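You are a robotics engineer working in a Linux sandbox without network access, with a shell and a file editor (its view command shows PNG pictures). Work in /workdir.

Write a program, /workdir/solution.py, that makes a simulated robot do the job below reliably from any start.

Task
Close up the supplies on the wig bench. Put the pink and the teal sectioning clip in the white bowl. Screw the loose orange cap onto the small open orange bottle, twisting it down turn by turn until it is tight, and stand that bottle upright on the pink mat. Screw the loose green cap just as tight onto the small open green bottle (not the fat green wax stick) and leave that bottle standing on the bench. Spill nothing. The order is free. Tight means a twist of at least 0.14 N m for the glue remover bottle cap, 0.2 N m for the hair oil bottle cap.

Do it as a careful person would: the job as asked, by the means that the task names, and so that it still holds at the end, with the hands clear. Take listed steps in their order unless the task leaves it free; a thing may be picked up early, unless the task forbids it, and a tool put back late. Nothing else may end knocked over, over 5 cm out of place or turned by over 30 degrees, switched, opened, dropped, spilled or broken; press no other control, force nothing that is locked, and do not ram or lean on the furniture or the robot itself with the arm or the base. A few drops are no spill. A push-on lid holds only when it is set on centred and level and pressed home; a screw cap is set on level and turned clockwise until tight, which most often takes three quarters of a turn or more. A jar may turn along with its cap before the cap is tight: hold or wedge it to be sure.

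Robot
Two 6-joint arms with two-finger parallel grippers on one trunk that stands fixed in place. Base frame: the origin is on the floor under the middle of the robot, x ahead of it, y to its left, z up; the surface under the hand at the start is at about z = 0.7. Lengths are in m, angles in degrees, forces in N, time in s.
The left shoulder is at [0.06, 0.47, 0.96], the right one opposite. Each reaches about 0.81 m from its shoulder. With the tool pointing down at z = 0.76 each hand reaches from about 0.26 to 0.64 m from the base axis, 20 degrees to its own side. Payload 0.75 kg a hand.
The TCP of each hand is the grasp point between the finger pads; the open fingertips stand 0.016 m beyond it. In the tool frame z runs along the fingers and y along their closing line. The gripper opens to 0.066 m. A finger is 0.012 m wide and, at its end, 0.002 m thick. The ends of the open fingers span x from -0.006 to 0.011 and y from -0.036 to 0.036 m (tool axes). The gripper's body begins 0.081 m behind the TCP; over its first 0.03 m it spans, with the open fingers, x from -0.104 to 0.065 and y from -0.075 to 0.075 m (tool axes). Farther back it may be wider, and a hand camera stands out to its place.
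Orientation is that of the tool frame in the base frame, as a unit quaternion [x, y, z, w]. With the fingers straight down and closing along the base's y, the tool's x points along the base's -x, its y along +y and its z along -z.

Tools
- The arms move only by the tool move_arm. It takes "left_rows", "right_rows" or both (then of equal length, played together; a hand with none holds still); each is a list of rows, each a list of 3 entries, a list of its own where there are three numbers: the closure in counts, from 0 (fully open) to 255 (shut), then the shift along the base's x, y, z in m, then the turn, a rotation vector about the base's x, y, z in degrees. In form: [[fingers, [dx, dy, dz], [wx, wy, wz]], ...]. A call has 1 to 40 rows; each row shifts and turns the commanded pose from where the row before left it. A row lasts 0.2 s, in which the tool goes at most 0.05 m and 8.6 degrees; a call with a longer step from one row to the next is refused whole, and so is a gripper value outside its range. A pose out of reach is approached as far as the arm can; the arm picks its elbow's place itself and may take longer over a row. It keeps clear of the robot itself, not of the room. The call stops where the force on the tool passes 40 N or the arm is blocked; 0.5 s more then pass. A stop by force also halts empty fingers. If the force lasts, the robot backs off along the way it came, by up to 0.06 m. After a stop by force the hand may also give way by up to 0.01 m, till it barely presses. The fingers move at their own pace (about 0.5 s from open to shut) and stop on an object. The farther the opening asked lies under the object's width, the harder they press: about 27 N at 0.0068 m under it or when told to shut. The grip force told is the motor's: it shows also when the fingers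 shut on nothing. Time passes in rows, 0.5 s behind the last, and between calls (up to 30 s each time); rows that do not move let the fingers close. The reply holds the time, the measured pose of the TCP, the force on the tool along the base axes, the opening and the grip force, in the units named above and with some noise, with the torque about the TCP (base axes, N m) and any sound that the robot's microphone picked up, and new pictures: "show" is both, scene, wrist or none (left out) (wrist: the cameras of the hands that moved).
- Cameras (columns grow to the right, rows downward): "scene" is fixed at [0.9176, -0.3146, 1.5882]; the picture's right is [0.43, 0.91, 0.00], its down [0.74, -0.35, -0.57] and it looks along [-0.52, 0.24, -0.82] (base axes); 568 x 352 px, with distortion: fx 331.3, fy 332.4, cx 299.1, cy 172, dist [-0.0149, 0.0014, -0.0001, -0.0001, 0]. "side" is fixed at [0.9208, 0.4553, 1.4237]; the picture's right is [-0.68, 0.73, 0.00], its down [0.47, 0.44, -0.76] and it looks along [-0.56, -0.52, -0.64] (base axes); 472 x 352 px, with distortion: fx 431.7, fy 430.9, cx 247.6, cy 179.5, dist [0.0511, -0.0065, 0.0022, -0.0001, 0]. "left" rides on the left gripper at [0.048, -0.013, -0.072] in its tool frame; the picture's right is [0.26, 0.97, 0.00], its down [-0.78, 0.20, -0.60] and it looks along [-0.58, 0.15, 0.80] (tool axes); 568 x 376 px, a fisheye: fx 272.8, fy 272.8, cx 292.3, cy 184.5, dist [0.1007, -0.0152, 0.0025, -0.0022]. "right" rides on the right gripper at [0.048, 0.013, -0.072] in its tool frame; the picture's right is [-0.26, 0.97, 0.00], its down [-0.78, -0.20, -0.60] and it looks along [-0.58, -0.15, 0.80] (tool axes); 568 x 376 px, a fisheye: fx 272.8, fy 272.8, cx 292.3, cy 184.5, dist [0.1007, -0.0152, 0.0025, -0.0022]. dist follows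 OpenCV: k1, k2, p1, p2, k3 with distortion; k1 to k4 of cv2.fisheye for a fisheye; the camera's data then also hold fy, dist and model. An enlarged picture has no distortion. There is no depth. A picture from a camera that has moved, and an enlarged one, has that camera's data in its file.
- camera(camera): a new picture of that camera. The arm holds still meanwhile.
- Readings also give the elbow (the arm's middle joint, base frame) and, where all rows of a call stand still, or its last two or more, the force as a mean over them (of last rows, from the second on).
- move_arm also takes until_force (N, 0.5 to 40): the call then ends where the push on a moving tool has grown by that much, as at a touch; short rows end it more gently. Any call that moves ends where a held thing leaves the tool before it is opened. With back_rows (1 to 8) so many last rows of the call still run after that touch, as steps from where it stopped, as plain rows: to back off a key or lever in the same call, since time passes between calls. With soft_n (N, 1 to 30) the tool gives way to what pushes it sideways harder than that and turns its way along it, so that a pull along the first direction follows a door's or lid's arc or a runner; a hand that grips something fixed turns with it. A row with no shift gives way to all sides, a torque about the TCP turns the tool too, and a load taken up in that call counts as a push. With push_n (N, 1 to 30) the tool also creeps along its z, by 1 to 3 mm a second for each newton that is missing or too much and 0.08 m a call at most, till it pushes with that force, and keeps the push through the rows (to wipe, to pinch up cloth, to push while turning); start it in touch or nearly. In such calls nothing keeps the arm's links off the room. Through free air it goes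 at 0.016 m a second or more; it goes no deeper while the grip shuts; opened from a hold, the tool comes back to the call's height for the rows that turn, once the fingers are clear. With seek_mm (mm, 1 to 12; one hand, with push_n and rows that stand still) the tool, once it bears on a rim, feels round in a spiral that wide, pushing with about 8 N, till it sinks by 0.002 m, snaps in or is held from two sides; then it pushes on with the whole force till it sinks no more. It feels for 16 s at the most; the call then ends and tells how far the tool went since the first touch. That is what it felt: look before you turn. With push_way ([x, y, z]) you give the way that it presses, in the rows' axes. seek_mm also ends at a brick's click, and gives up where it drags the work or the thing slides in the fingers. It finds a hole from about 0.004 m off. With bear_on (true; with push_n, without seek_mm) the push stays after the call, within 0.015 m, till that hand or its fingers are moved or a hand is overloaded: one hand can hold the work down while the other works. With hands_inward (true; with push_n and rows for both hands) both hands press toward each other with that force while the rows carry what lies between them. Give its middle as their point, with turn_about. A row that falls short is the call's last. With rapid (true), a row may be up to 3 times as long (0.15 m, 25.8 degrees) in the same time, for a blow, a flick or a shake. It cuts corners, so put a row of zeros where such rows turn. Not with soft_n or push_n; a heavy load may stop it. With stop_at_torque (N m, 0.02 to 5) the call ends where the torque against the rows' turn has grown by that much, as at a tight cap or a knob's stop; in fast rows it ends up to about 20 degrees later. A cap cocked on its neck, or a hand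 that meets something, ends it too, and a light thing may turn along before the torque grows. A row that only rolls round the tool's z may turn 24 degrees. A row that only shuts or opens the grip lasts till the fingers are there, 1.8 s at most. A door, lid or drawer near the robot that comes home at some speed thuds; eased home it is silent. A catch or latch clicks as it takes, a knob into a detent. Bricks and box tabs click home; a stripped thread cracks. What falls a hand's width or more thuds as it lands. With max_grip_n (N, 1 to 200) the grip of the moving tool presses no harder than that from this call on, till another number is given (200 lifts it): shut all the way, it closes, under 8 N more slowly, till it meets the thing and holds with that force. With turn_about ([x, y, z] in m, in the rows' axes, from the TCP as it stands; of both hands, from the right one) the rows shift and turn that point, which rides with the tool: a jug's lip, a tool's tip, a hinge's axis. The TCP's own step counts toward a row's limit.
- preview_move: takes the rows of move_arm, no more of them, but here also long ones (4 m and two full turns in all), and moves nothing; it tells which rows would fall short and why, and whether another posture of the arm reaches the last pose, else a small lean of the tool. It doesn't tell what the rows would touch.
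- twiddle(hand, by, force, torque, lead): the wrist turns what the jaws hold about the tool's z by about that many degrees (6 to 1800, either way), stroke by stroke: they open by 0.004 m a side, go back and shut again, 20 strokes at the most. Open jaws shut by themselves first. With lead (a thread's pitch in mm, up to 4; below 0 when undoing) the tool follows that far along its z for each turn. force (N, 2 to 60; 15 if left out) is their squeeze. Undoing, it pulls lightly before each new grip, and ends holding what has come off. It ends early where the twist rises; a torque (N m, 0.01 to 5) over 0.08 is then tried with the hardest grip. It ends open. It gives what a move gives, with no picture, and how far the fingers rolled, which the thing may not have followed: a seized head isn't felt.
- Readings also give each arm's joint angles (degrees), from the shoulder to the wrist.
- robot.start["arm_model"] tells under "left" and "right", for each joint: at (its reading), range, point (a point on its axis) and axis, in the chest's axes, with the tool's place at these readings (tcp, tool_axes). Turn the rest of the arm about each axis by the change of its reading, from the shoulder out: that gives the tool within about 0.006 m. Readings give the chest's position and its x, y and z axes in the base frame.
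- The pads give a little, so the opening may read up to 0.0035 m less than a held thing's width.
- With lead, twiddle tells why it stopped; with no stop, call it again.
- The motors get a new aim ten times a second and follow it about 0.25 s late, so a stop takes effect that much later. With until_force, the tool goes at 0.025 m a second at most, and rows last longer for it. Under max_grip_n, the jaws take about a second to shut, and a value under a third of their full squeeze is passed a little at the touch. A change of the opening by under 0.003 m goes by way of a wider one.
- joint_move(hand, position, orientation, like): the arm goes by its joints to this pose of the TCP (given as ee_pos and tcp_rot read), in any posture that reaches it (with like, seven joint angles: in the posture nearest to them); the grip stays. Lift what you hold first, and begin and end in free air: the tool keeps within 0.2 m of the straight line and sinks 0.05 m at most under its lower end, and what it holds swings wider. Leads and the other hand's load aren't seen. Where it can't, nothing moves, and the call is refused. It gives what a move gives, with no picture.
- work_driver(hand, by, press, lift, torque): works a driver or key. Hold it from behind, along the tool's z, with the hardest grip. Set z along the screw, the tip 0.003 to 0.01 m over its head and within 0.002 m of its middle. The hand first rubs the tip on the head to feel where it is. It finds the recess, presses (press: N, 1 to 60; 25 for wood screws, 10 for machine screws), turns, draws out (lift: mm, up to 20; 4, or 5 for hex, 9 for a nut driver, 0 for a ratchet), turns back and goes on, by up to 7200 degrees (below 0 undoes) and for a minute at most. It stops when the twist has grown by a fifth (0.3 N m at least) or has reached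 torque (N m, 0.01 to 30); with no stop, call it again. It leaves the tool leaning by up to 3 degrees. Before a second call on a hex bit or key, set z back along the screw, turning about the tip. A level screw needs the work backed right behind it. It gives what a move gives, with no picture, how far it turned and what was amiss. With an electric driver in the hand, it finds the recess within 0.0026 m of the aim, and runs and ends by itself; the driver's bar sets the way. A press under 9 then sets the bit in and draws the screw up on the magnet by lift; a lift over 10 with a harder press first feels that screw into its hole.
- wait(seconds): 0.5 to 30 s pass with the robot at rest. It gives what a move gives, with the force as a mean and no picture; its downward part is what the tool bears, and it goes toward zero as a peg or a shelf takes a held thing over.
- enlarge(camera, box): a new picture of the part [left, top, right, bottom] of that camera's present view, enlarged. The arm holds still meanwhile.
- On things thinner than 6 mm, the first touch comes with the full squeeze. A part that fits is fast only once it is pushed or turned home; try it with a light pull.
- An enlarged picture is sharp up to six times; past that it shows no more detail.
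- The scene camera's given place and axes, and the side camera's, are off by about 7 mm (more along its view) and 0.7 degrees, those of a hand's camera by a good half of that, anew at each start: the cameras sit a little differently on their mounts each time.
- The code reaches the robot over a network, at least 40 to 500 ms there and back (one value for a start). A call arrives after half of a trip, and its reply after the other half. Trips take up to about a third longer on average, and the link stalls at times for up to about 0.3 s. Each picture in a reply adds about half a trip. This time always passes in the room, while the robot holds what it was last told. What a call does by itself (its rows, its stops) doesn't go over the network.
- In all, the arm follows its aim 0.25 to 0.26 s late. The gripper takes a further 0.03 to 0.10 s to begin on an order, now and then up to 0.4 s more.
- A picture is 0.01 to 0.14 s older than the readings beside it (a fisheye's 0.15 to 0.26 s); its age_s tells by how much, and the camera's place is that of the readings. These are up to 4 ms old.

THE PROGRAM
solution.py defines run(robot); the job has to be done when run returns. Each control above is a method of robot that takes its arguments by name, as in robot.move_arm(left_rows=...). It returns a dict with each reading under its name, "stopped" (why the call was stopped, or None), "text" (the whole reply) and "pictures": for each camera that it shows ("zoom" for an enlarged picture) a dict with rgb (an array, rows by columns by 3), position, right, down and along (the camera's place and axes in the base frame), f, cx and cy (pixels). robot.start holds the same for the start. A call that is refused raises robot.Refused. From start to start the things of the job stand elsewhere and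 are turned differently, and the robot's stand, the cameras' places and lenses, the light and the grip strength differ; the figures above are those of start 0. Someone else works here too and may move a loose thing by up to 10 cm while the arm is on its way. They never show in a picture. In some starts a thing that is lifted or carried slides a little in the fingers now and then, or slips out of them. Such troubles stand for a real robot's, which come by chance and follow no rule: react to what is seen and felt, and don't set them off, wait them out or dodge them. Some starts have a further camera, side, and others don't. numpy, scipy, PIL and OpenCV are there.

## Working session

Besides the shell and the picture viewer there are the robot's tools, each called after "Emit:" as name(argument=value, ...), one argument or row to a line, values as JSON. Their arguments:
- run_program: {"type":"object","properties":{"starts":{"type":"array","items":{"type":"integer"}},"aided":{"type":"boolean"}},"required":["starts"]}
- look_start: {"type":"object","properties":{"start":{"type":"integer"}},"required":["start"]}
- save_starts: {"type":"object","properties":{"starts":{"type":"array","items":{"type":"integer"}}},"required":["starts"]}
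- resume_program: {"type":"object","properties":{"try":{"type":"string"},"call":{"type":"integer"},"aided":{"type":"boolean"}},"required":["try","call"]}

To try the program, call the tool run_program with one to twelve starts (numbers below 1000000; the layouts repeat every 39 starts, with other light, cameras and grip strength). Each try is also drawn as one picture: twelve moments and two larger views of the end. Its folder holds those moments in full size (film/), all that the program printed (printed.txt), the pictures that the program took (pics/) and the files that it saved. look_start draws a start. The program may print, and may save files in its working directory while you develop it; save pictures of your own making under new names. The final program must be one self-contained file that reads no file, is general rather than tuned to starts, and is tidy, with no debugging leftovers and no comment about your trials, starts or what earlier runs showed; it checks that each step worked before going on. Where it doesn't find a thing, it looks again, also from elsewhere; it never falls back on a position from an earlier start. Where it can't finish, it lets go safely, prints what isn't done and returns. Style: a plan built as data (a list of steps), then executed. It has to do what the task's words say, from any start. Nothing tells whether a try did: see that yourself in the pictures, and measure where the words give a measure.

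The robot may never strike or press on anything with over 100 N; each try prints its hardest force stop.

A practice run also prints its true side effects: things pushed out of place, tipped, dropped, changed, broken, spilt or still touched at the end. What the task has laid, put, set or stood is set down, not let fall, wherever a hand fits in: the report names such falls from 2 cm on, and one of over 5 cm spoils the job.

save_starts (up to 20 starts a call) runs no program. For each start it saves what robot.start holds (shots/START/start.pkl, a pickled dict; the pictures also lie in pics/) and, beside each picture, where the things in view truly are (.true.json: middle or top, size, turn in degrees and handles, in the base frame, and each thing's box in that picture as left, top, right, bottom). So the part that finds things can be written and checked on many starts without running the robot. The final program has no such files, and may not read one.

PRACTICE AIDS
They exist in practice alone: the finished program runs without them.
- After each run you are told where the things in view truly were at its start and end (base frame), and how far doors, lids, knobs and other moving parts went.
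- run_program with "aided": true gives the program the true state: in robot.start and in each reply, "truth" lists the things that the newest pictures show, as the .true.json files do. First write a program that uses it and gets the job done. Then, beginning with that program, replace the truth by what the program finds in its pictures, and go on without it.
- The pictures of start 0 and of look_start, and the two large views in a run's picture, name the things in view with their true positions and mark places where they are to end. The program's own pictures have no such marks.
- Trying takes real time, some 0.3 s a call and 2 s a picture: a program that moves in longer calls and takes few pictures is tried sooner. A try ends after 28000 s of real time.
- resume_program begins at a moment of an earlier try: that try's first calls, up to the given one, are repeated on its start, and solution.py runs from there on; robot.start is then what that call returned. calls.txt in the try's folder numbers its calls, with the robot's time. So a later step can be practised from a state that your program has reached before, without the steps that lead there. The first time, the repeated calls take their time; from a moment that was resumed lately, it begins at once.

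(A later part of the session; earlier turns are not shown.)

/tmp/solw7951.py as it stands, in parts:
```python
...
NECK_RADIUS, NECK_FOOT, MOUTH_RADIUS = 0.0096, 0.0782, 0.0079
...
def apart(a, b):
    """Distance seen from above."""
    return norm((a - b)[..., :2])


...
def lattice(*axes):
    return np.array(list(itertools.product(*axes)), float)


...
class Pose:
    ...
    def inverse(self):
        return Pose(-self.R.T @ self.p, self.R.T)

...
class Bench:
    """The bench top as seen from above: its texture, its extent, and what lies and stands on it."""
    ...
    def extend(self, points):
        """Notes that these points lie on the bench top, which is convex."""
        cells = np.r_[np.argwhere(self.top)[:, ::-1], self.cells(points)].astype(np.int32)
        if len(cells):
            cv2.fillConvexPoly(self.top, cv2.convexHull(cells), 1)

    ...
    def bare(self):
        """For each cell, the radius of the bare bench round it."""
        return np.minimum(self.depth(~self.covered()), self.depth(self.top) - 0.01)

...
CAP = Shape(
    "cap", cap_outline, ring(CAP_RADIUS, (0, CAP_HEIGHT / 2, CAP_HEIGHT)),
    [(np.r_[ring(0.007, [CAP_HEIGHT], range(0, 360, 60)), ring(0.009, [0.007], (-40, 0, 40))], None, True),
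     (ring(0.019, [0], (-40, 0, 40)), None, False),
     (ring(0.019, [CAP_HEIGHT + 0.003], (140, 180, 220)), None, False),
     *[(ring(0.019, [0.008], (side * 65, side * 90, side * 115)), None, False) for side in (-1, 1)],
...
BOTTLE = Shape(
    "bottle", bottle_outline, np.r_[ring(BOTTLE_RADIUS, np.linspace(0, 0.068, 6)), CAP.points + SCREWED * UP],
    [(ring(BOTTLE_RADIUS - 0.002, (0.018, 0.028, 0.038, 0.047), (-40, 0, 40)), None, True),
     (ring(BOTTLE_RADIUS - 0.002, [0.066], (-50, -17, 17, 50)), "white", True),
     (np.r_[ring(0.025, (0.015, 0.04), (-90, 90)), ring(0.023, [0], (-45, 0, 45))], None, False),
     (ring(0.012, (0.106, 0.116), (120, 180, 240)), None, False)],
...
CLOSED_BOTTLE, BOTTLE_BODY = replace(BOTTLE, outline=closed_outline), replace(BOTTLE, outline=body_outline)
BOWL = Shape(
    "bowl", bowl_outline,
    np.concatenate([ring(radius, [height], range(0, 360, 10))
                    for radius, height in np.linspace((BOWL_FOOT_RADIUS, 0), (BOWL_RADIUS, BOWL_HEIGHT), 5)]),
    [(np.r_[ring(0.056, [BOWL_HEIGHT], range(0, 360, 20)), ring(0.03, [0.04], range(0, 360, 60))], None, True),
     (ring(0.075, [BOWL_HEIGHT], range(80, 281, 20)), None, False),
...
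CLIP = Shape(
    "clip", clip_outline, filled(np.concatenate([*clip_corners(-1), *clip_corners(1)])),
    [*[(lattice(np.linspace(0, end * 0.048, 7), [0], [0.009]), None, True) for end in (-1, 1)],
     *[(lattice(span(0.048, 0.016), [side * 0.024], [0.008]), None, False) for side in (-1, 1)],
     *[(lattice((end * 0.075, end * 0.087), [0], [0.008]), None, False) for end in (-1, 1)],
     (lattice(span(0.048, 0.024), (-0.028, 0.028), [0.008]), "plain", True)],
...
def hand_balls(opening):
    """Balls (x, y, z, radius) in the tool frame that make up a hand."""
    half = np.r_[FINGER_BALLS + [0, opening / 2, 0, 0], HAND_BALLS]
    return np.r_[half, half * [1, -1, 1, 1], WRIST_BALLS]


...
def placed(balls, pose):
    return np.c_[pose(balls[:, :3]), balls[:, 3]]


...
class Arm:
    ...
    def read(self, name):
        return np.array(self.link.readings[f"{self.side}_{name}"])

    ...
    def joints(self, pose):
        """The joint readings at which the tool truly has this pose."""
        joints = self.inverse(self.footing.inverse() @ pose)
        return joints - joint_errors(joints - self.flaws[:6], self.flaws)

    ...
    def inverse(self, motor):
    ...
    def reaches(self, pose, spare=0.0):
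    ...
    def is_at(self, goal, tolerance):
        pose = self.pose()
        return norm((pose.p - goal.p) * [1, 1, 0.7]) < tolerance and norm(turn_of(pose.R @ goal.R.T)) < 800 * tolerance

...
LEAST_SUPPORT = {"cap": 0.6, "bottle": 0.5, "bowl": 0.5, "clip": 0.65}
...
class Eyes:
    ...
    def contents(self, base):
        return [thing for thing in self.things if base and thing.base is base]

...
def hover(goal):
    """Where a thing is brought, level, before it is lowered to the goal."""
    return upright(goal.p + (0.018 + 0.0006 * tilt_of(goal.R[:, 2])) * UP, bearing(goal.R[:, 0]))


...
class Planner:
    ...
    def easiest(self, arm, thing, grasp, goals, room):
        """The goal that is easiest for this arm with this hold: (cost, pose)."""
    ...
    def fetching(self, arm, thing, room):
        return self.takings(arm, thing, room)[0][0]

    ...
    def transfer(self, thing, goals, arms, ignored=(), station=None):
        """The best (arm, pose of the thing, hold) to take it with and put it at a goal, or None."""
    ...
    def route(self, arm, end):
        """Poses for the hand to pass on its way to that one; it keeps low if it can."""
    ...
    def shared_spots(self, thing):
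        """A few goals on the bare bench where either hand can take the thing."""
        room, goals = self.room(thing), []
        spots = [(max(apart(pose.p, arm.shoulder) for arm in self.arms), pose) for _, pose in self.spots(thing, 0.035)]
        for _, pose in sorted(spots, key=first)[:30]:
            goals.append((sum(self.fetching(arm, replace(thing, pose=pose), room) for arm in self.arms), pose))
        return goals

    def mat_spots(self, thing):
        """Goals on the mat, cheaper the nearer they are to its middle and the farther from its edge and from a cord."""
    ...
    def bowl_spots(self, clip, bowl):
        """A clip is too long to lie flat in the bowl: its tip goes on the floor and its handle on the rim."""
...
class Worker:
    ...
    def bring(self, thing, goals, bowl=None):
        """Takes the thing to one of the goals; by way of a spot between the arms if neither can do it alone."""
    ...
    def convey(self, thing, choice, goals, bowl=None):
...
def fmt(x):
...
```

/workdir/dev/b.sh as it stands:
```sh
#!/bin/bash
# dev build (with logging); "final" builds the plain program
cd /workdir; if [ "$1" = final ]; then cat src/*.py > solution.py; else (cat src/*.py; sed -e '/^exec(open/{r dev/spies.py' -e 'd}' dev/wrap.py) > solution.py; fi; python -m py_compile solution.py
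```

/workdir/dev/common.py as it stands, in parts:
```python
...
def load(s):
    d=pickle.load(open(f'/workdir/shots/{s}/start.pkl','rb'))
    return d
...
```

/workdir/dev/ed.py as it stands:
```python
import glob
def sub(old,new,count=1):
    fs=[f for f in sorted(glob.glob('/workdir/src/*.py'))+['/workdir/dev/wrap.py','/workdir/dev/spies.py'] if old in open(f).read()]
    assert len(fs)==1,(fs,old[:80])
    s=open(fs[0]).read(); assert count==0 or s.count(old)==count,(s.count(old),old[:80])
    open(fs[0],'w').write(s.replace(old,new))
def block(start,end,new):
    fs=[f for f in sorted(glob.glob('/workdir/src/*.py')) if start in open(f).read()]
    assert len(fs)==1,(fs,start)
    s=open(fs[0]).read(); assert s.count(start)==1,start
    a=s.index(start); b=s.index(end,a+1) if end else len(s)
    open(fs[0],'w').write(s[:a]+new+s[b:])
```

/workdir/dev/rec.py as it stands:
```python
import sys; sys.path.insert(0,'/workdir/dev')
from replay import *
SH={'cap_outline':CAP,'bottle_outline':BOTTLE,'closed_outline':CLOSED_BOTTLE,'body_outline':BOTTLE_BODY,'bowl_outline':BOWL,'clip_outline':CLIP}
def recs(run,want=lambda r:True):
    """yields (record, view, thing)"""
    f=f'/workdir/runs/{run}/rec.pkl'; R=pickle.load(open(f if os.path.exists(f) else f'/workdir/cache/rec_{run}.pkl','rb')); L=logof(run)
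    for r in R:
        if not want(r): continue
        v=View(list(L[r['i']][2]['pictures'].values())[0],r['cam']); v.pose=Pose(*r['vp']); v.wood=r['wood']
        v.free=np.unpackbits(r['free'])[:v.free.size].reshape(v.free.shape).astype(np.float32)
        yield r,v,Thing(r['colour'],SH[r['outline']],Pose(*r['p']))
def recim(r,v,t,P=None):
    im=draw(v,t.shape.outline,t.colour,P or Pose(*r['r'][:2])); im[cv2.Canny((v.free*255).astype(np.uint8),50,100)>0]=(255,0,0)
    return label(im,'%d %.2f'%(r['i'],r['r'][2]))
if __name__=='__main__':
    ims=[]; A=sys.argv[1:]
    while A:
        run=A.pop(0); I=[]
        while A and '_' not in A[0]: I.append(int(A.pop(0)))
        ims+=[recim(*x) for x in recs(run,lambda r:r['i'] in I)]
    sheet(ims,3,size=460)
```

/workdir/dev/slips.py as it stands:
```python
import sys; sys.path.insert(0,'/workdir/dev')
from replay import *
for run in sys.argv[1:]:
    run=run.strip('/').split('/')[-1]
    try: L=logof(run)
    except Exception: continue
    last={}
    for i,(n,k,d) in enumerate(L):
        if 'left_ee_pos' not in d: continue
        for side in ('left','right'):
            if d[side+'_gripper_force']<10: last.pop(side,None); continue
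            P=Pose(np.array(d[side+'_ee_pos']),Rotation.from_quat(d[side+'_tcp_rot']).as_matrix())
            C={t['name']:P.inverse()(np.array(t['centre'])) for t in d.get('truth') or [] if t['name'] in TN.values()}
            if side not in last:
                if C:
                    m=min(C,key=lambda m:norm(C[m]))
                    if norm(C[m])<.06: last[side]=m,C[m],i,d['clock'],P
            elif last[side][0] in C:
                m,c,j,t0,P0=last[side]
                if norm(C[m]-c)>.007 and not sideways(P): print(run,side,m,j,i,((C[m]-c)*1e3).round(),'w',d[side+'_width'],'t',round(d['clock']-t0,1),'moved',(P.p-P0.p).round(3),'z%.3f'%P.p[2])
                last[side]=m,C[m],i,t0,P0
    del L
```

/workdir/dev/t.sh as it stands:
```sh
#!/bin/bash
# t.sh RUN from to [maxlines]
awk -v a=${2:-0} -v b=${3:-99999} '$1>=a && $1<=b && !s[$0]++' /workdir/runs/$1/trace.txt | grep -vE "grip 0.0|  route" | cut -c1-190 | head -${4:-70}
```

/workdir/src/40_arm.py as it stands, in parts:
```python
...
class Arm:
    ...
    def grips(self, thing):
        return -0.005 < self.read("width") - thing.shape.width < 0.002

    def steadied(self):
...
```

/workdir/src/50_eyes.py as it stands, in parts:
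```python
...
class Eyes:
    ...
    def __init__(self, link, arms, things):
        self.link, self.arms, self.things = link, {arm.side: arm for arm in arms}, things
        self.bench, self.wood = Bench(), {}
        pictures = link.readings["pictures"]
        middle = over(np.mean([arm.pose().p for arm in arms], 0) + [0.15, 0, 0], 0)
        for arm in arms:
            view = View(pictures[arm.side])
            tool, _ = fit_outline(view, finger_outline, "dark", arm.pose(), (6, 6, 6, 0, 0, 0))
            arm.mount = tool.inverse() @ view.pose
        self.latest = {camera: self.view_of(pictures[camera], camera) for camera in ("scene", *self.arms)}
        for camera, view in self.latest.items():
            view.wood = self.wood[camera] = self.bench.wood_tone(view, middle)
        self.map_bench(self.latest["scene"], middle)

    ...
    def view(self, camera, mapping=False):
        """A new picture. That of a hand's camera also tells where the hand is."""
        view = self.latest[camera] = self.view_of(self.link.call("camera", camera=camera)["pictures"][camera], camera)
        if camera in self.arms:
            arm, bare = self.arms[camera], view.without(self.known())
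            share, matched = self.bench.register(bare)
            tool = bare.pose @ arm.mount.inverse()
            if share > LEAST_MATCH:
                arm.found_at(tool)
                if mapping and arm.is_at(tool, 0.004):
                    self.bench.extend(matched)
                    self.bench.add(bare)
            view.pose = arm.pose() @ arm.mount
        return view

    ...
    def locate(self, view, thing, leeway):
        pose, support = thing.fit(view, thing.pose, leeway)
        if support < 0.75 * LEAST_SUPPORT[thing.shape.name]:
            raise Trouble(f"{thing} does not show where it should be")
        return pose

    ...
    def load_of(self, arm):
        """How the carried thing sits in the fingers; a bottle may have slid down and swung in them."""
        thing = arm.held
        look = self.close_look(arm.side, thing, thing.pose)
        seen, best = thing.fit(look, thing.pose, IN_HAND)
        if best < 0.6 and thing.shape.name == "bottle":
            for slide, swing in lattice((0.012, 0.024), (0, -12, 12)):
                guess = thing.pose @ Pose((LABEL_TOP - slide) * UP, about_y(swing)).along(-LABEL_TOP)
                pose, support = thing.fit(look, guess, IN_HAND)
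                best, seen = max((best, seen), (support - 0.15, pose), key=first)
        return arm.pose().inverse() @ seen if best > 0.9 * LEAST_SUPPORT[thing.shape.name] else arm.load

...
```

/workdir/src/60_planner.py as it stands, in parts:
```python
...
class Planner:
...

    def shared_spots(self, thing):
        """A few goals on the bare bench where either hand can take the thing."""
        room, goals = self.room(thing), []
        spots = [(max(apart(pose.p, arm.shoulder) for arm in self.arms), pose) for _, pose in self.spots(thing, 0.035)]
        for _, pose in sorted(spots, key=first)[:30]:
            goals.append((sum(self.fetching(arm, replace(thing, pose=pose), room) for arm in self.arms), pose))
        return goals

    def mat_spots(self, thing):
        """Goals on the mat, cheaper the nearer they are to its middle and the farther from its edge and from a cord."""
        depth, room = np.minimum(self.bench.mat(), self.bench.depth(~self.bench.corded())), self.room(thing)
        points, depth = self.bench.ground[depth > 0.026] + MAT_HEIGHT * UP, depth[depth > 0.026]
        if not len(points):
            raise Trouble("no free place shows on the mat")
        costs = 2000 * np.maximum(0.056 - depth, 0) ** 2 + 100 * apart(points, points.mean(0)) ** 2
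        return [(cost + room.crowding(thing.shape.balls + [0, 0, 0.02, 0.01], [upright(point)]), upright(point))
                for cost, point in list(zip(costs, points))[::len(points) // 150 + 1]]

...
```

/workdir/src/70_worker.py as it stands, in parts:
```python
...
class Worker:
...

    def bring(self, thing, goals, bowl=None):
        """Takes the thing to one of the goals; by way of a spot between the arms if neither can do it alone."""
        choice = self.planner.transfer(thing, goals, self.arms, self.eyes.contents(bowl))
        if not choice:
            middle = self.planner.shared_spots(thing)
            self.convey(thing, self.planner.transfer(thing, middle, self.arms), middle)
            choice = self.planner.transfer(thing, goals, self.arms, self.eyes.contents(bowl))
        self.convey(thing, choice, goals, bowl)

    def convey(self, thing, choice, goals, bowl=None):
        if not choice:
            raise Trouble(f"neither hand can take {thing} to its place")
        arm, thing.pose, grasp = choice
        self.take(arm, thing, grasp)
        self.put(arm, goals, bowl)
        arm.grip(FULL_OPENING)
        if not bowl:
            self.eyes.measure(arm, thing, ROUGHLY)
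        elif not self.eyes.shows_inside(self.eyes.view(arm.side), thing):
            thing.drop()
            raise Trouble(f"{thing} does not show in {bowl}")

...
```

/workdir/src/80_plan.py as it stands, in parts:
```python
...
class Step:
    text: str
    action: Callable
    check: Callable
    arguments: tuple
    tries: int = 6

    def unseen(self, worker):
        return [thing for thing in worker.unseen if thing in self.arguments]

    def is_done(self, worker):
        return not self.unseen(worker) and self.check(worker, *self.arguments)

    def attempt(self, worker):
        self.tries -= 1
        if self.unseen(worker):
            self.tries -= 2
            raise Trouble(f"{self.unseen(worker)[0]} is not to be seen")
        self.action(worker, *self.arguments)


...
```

View /workdir/view/a.png

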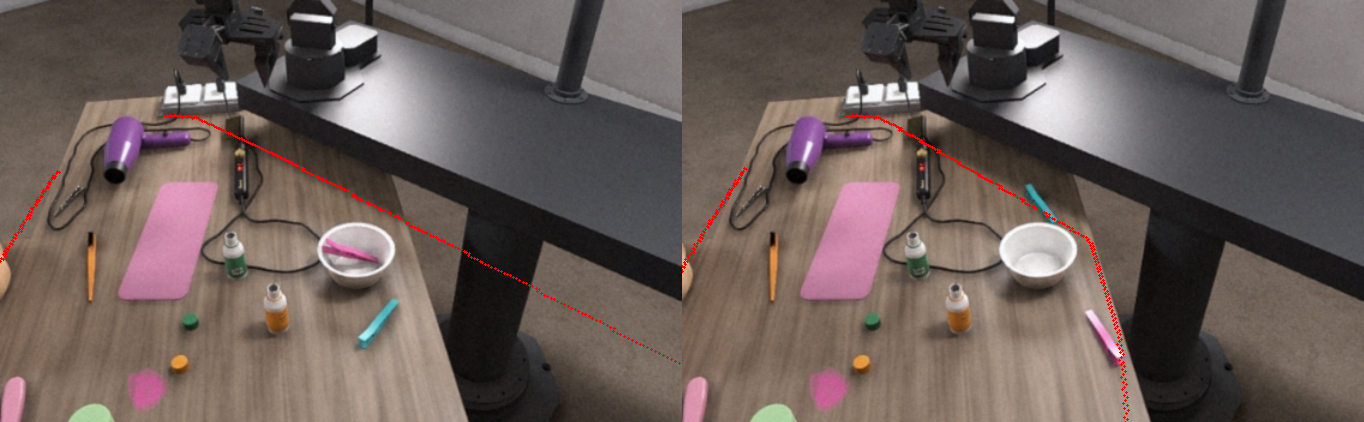

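```bash
cd /workdir; python - <<'E'
import sys; sys.path.insert(0,'dev')
from ed import *
sub("        self.bench, self.wood = Bench(), {}\n","        self.bench, self.wood, self.viewpoints = Bench(), {}, []\n")
sub("""                if mapping and arm.is_at(tool, 0.004):
                    self.bench.extend(matched)
""","""                # Seen twice from one viewpoint, the floor would match as well as the bench.
                if mapping and arm.is_at(tool, 0.004) and all(apart(bare.pose.p, p) > 0.04 for p in self.viewpoints):
                    self.viewpoints.append(bare.pose.p)
                    self.bench.extend(matched)
""")
block("    def shared_spots(","    def mat_spots(",'''    def handy_spots(self, thing):
        """A few goals on the bare bench to take the thing from anew; best where either hand can."""
        room, spots = self.room(thing), sorted(self.spots(thing, 0.035), key=first)
        shared = sorted(spots, key=lambda spot: max(apart(spot[1].p, arm.shoulder) for arm in self.arms))
        return [(sum(min(self.fetching(arm, replace(thing, pose=pose), room), 8) for arm in self.arms), pose)
                for _, pose in shared[:30] + spots[:120:10]]

''')
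block("    def bring(","    def convey(",'''    def bring(self, thing, goals, bowl=None):
        """Takes the thing to one of the goals; by way of handier spots if neither hand can do it at once."""
        for stops_left in (2, 1, 0):
            choice = self.planner.transfer(thing, goals, self.arms, self.eyes.contents(bowl))
            if choice or not stops_left:
                return self.convey(thing, choice, goals, bowl)
            stops = self.planner.handy_spots(thing)
            self.convey(thing, self.planner.transfer(thing, stops, self.arms), stops)

''')
sub("tries: int = 6","tries: int = 8")
E
dev/b.sh; cat > /tmp/t9.py <<'E'
import sys,time; sys.path.insert(0,'/workdir/dev')
from rec import *
W=pickle.load(open('cache/W55.pkl','rb')); clip=W.things[5]; P=W.planner; bowl=W.things[0]
arm=W.arms[1]; arm.held=clip; arm.load=arm.pose().inverse()@clip.pose
_,g=P.easiest(arm,clip,arm.load.inverse(),P.bowl_spots(clip,bowl),P.room(arm,clip,W.things[6]))
e=hover(g)@arm.load.inverse(); print(arm.joints(arm.pose()),arm.joints(e)); t0=time.time(); print(fmt(P.route(arm,e)),time.time()-t0)
W=pickle.load(open('cache/W63.pkl','rb')); clip=W.things[5]; P=W.planner; bowl=W.things[0]
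t0=time.time(); print(fmt(P.transfer(clip,P.bowl_spots(clip,bowl),W.arms,[W.things[6]])),time.time()-t0)
s=P.handy_spots(clip); print(np.round([c for c,_ in s],1)); print(fmt(P.transfer(clip,s,W.arms)),time.time()-t0)
E
python /tmp/t9.py; dev/t.sh 030_start55 282 420 | grep -E "check_load|XX|lower|grip|> " | cut -c1-200; python dev/slips.py runs/030_start55;  dev/t.sh 030_start69 44 51 | cut -c1-200
```

```text
[  52.01    63.16    52.326  -14.528   54.738 -126.722] [45.009 43.483 80.91   6.82  68.453 23.636]
282   view right -> _ 0.73 [-0.7  3.5 -0.5 -0.3  0.2  0.2] > [-0.6  2.8 -0.3 -0.2 -0.   0.2]  
282   shows_inside teal clip -> True true [0.381, -0.124, 0.74] yNone tNone 
282  > screw_on orange cap orange bottle 0.14
282   > bring orange bottle [[0 (0.3882 -0.0218 0.7000 y-56 t0)]]
282    transfer orange bottle [[0 (0.3882 -0.0218 0.7000 y-56 t0)]] [left right] [] -> [right (0.5348 -0.1638 0.7000 y33 t0) (0.0019 0.0000 0.0526 y0 l15)]  
282    > take right orange bottle (0.0019 0.0000 0.0526 y0 l15)
285     view right -> _ 0.79 [-1.7  1.4 -1.6  0.  -0.1  0.4] > [-1.4  0.9 -1.   0.1 -0.1  0.3]  
286     fit (0.5348 -0.1638 0.7000 y33 t0) [6] -> [(0.5348 -0.1660 0.7018 y33 t0) 0.992] right orange bottle true [0.541, -0.153, 0.746] y-166.0 t0 
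290     settle (0.5287 -0.1699 0.7864 y33 l15) 0.003 -> None right e[-1.7 -1.3 -1.7] 0.3 
291     fit (0.5348 -0.1660 0.7000 y33 t0) [6] -> [(0.5352 -0.1662 0.7018 y33 t0) 0.831] right orange bottle true [0.541, -0.153, 0.746] y-166.0 t0 
294     settle (0.5365 -0.1652 0.7544 y33 l15) -> None right e[0.6 1.  0.6] 0.4 
295     fit (0.5352 -0.1662 0.7000 y33 t0) [6] -> [(0.5353 -0.1663 0.7016 y33 t1) 0.678] right orange bottle true [0.541, -0.153, 0.746] y-166.0 t0 
296     grip 0 -> None right w0.0322 f22.2 
296    > put right [[0 (0.3882 -0.0218 0.7000 y-56 t0)]] None
296     > carry right [[0 (0.3882 -0.0218 0.7000 y-56 t0)]] []
297      fit (0.5353 -0.1663 0.7000 y33 t0) [6] -> [(0.5357 -0.1666 0.7021 y33 t2) 0.65] right orange bottle true [0.541, -0.154, 0.747] y-166.0 t0 
297      check_load right 0.004 -> None  
299      fit (0.5336 -0.1672 0.7273 y33 t0) [6] -> [(0.5334 -0.1672 0.7281 y33 t1) 0.694] right orange bottle true [0.54, -0.154, 0.773] y-166.0 t1 
299      check_load right 0.004 -> None  
301      fit (0.4987 -0.1299 0.7328 y38 t1) [6] -> [(0.4903 -0.1319 0.7320 y38 t1) 0.328] right orange bottle true [0.504, -0.117, 0.751] y-157.0 t3 
301      fit (0.4988 -0.1299 0.7208 y38 t1) [6] -> [(0.4989 -0.1274 0.7067 y38 t3) 0.793] right orange bottle true [0.504, -0.117, 0.751] y-157.0 t3 
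301      fit (0.5081 -0.1228 0.7221 y38 t12) [6] -> [(0.5026 -0.1258 0.7163 y38 t11) 0.61] right orange bottle true [0.504, -0.117, 0.751] y-157.0 t3 
301      fit (0.4895 -0.1371 0.7219 y37 t12) [6] -> [(0.4892 -0.1345 0.7318 y37 t10) 0.323] right orange bottle true [0.504, -0.117, 0.751] y-157.0 t3 
301      fit (0.4990 -0.1300 0.7088 y38 t1) [6] -> [(0.4989 -0.1274 0.7066 y38 t3) 0.767] right orange bottle true [0.504, -0.117, 0.751] y-157.0 t3 
301      fit (0.5082 -0.1228 0.7101 y38 t12) [6] -> [(0.5022 -0.1258 0.7150 y38 t10) 0.609] right orange bottle true [0.504, -0.117, 0.751] y-157.0 t3 
301      fit (0.4897 -0.1371 0.7099 y37 t12) [6] -> [(0.4929 -0.1310 0.6961 y38 t9) 0.582] right orange bottle true [0.504, -0.117, 0.751] y-157.0 t3 
301      XX check_load right 0.004 the orange bottle has slid in the fingers
301  > start_over
301   > put right [1156]
301    > carry right [1156] []
302     fit (0.4989 -0.1274 0.7067 y38 t3) [6] -> [(0.4988 -0.1273 0.7067 y38 t3) 0.829] right orange bottle true [0.504, -0.117, 0.752] y-157.0 t3 
302     check_load right 0.004 -> None  
304     fit (0.4981 -0.1280 0.7197 y38 t3) [6] -> [(0.4979 -0.1279 0.7197 y38 t3) 0.829] right orange bottle true [0.503, -0.118, 0.764] y-157.0 t3 
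304     check_load right 0.004 -> None  
306     fit (0.4859 -0.1377 0.7252 y38 t2) [6] -> [(0.4858 -0.1376 0.7253 y38 t2) 0.821] right orange bottle true [0.491, -0.127, 0.77] y-157.0 t2 
306     check_load right 0.004 -> None  
309     fit (0.4730 -0.1544 0.7217 y37 t0) [6] -> [(0.4729 -0.1542 0.7218 y37 t0) 0.821] right orange bottle true [0.479, -0.142, 0.766] y-157.0 t1 
309     check_load right -> None  
311    settle (0.4758 -0.1505 0.7874 y37 l12) 0.002 0.04 -> None right e[-1.1 -0.6 -1.5] 0.6 
313    lower right (0.4722 -0.1538 0.7000 y37 t0) -> None at (0.4756 -0.1521 0.7019 y38 t1) F[-8.5 -5.4  9.1] true [0.481, -0.14, 0.747] y-157.0 t1 
321   > look_round
322    view scene -> _  
323    view left -> _ 0.96 [-0.1  0.8 -1.1 -0.2 -0.3 -0. ] > [-0.1  0.8 -1.1 -0.2 -0.3 -0. ]  2s
324    view right -> _ 0.85 [ 0.8 -0.1  1.3  0.   0.  -0.2] > [ 0.6 -0.1  1.3  0.   0.  -0.2]  2s
325    fit (0.3622 -0.1402 0.7000 y-0 t0) [6] 0.05 -> [(0.3652 -0.1368 0.7005 y-0 t0) 0.988] scene white bowl true [0.37, -0.127, 0.729] y-135.0 t0 
326    fit (0.4722 -0.1538 0.7000 y37 t0) [6] 0.05 -> [(0.4737 -0.1512 0.6993 y37 t1) 1] scene orange bottle true [0.48, -0.14, 0.746] y-157.0 t0 
327    fit (0.4927 -0.3018 0.7000 y-0 t0) [6] 0.05 -> [(0.4910 -0.3007 0.7010 y-0 t0) 0.999] right green bottle true [0.499, -0.289, 0.746] y11.0 t0 
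328    fit (0.6808 -0.2285 0.7000 y0 t0) [6] 0.05 -> [(0.6808 -0.2285 0.6996 y0 t0) 1] scene orange cap true [0.686, -0.219, 0.708] y-135.0 t0 
329    fit (0.6169 -0.2811 0.7000 y0 t0) [6] 0.05 -> [(0.6149 -0.2799 0.6992 y0 t0) 1] right green cap true [0.622, -0.269, 0.708] y-135.0 t0 
329    shows_inside teal clip -> True true [0.381, -0.124, 0.74] yNone tNone 
329    shows_inside pink clip -> True true [0.36, -0.143, 0.741] yNone tNone 
329  > screw_on orange cap orange bottle 0.14
329   > bring orange bottle [[0 (0.3882 -0.0218 0.7000 y-56 t0)]]
329    transfer orange bottle [[0 (0.3882 -0.0218 0.7000 y-56 t0)]] [left right] [] -> [right (0.4737 -0.1512 0.7000 y8 t0) (0.0030 0.0000 0.0520 y0 l0)]  
329    > take right orange bottle (0.0030 0.0000 0.0520 y0 l0)
332     view right -> _ 0.71 [-0.1  1.2 -2.5  0.  -0.2 -0.1] > [ 0.   1.  -1.9  0.1 -0.2 -0.1]  
333     fit (0.4737 -0.1512 0.7000 y8 t0) [6] -> [(0.4736 -0.1518 0.7027 y8 t0) 0.966] right orange bottle true [0.48, -0.14, 0.746] y-157.0 t0 
336     settle (0.4766 -0.1514 0.7870 y8 l0) 0.003 -> None right e[-1.   0.1  0.1] 0.3 
337     fit (0.4736 -0.1518 0.7000 y8 t0) [6] -> [(0.4728 -0.1526 0.7016 y8 t0) 0.89] right orange bottle true [0.48, -0.14, 0.746] y-157.0 t0 
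339     settle (0.4759 -0.1521 0.7535 y8 l-0) -> None right e[-0.6 -0.2 -0.6] 0.3 
340     fit (0.4728 -0.1526 0.7000 y8 t0) [6] -> [(0.4734 -0.1525 0.7013 y8 t0) 0.754] right orange bottle true [0.48, -0.14, 0.746] y-157.0 t0 
341     grip 0 -> None right w0.0321 f22.1 
341    > put right [[0 (0.3882 -0.0218 0.7000 y-56 t0)]] None
341     > carry right [[0 (0.3882 -0.0218 0.7000 y-56 t0)]] []
342      fit (0.4734 -0.1525 0.7000 y8 t0) [6] -> [(0.4734 -0.1522 0.7016 y8 t0) 0.675] right orange bottle true [0.48, -0.141, 0.747] y-157.0 t0 
342      check_load right 0.004 -> None  
030_start55 right glue remover bottle 298 300 [ 7.  0. 25.] w 0.032 t 5.4 moved [-0.037  0.037  0.031] z0.784
030_start55 right glue remover bottle 341 343 [-2.  1. 27.] w 0.0321 t 2.8 moved [-0.001 -0.002  0.028] z0.779
45    settle (0.4199 0.1925 0.7535 y-64 l0) 0.003 -> None left e[-0.7  0.8  1.6] 0.5 
46    fit (0.4134 0.2061 0.7000 y116 t0) [6] -> [(0.4030 0.2025 0.7017 y115 t0) 0.568] left pink clip true [0.376, 0.221, 0.712] yNone tNone 
46       both [0.57 0.68] 115.0
49    settle (0.4093 0.1889 0.7202 y-65 l-0) -> None left e[-0.   2.   0.2] 0.9 
50    fit (0.4030 0.2025 0.7000 y115 t0) [6] -> [(0.4026 0.2051 0.7028 y116 t0) 0.4] left pink clip true [0.376, 0.221, 0.712] yNone tNone 
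50       both [0.4  0.48] 115.0
50    XX take left pink clip (-0.0150 0.0000 0.0185 y-180 l0) the pink clip does not show where it should be
50  > start_overTraceback (most recent call last):
  File "/tmp/t9.py", line 6, in <module>
    e=hover(g)@arm.load.inverse(); print(arm.joints(arm.pose()),arm.joints(e)); t0=time.time(); print(fmt(P.route(arm,e)),time.time()-t0)
                                                                                                          ~~~~~~~^^^^^^^
  File "/tmp/solw7976.py", line 1892, in g
    try: r=f(s,*a,**k)
           ~^^^^^^^^^^
  File "/tmp/solw7976.py", line 1385, in route
    raise Trouble(f"the {arm.side} hand finds no free way")
solw.Trouble: the right hand finds no free way
```

```bash
cd /workdir; cat > /tmp/t10.py <<'E'
import sys,time; sys.path.insert(0,'/workdir/dev')
from rec import *
W=pickle.load(open('cache/W55.pkl','rb')); clip=W.things[5]; P=W.planner; bowl=W.things[0]
arm=W.arms[1]; arm.held=clip; arm.load=arm.pose().inverse()@clip.pose
_,g=P.easiest(arm,clip,arm.load.inverse(),P.bowl_spots(clip,bowl),P.room(arm,clip,W.things[6]))
e=hover(g)@arm.load.inverse(); print(fmt(g),fmt(hover(g)),fmt(W.things[6].pose))
room=P.room(arm,clip); B=np.r_[hand_balls(.012), placed(CLIP.balls, arm.load)]
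for p in (arm.pose(),e): print(((room.tall.query(p(B[:,:3]))[0]-B[:,3])*1e3).round(),arm.reaches(p,-.004))
E
python /tmp/t10.py
```

```text
(0.3810 -0.1396 0.7360 y16 t0) (0.3810 -0.1396 0.7540 y16 t0) (0.3655 -0.1551 0.7360 y135 t29)
[ 76.  67.  51.  35.  20.  81.  41.  44.  84.  79.  70.  63.  57.  91.  94.  65.  30.  72. 125.  86.  75.  64.  55.  46.  39.  34.] True
[ 18.  25.  32.  41.  54.  88.  93.  80.  10.  15.  17.  20.  25.  80.  68.  64.  70.  97. 154.  12.   5.   1.   5.  16.   6.  -6.] True
```

```bash
cd /workdir; cat >> dev/replay.py <<'E'
def loadW(name):
    W=pickle.load(open(f'/workdir/cache/W{name}.pkl','rb'))
    for t in W.things: t.shape={s.outline.__name__:s for s in (CAP,BOTTLE,CLOSED_BOTTLE,BOWL,CLIP)}[t.shape.outline.__name__]
    return W
E
sed -i -E "s/pickle.load\(open\('cache\/W([0-9]+).pkl','rb'\)\)/loadW(\1)/" /tmp/t9.py /tmp/t10.py; python /tmp/t10.py; python /tmp/t9.py
```

```text
(0.3552 -0.1197 0.7360 y-30 t29) (0.3552 -0.1197 0.7714 y-30 t0) (0.3655 -0.1551 0.7360 y135 t29)
[ 76.  67.  51.  35.  20.  81.  41.  44.  84.  79.  70.  63.  57.  91.  94.  65.  30.  72. 125.  86.  75.  64.  55.  46.  39.  34.] True
[ 28.  36.  44.  55.  67. 105. 109. 105.  30.  38.  47.  59.  68. 105. 100.  96.  74. 119. 171.  11.  17.  28.  31.  24.  18.  15.] True
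[  52.01    63.16    52.326  -14.528   54.738 -126.722] [47.337 37.94  87.862 16.144 58.194 65.986]
[(0.4565 -0.0365 0.8133 y-176 l-15) (0.3957 -0.0729 0.8133 y76 l-15) (0.3348 -0.1093 0.8133 y-30 l-15) (0.3348 -0.1093 0.7947 y-30 l-15)] 0.7748661041259766
[right (0.2196 -0.1887 0.7000 y92 t0) (-0.0335 -0.0018 0.0202 y-180 l-15)] 0.24852633476257324
[2.4 1.2 2.8 1.1 2.8 1.4 2.5 2.5 1.2 2.5 0.9 2.5 1.6 2.7 2.4 1.4 3.5 0.9 2.6 2.2 2.8 8.2 1.5 2.8 1.3 8.3 2.5 2.8 2.6 1.9 2.4 8.1 8.5 8.  6.6 8.5 2.6 2.6 8.1 8.  8.5 8.3]
[right (0.2196 -0.1887 0.7000 y92 t0) (-0.0277 -0.0022 0.0217 y0 l15)] 8.47772741317749
```

```bash
cd /workdir; python - <<'E'
import sys; sys.path.insert(0,'dev')
from ed import *
sub("""        if support < 0.75 * LEAST_SUPPORT[thing.shape.name]:
""","""        surprise = max(1000 * apart(pose.p, thing.pose.p) / max(leeway[0], 4) - 1, 0)
        if support < 0.75 * LEAST_SUPPORT[thing.shape.name] + 0.12 * surprise:
""")
sub("lattice((0.012, 0.024), (0, -12, 12))","lattice((0.012, 0.024, 0.036), (0, -12, 12))")
sub("""        return -0.005 < self.read("width") - thing.shape.width < 0.002
""","""        narrowest = 2 * NECK_RADIUS if thing.shape.name == "bottle" else thing.shape.width
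        return narrowest - 0.005 < self.read("width") < thing.shape.width + 0.002
""")
E
dev/b.sh; cat > /tmp/t11.py <<'E'
import sys,time; sys.path.insert(0,'/workdir/dev')
from rec import *
for f in sorted(glob.glob('runs/0[23]*/rec.pkl'))[-16:]:
    for r in pickle.load(open(f,'rb')):
        s=max(1000*apart(r['r'][0],r['p'][0])/max(r['leeway'][0],4)-1,0); L=.75*LEAST_SUPPORT[r['shape']]
        if r['cam']!='scene' and r['leeway'][0]!=5 and L<r['r'][2]<L+.12*s+.07: print(f[5:16],r['i'],r['colour'],r['outline'],r['leeway'][0],'%.2f %.2f'%(s,r['r'][2]))
E
python /tmp/t11.py; grep -h "grip 0 " runs/02[89]*/trace.txt runs/030*/trace.txt | grep -o "w0.01[0-9]*" | sort | uniq -c | head -8
```

```text
030_start69 46 pink clip_outline 4 1.75 0.57
      6 w0.0108
      1 w0.0109
      4 w0.0111
      4 w0.0112
      2 w0.0113
      3 w0.0121
      1 w0.0133
      1 w0.0136
```

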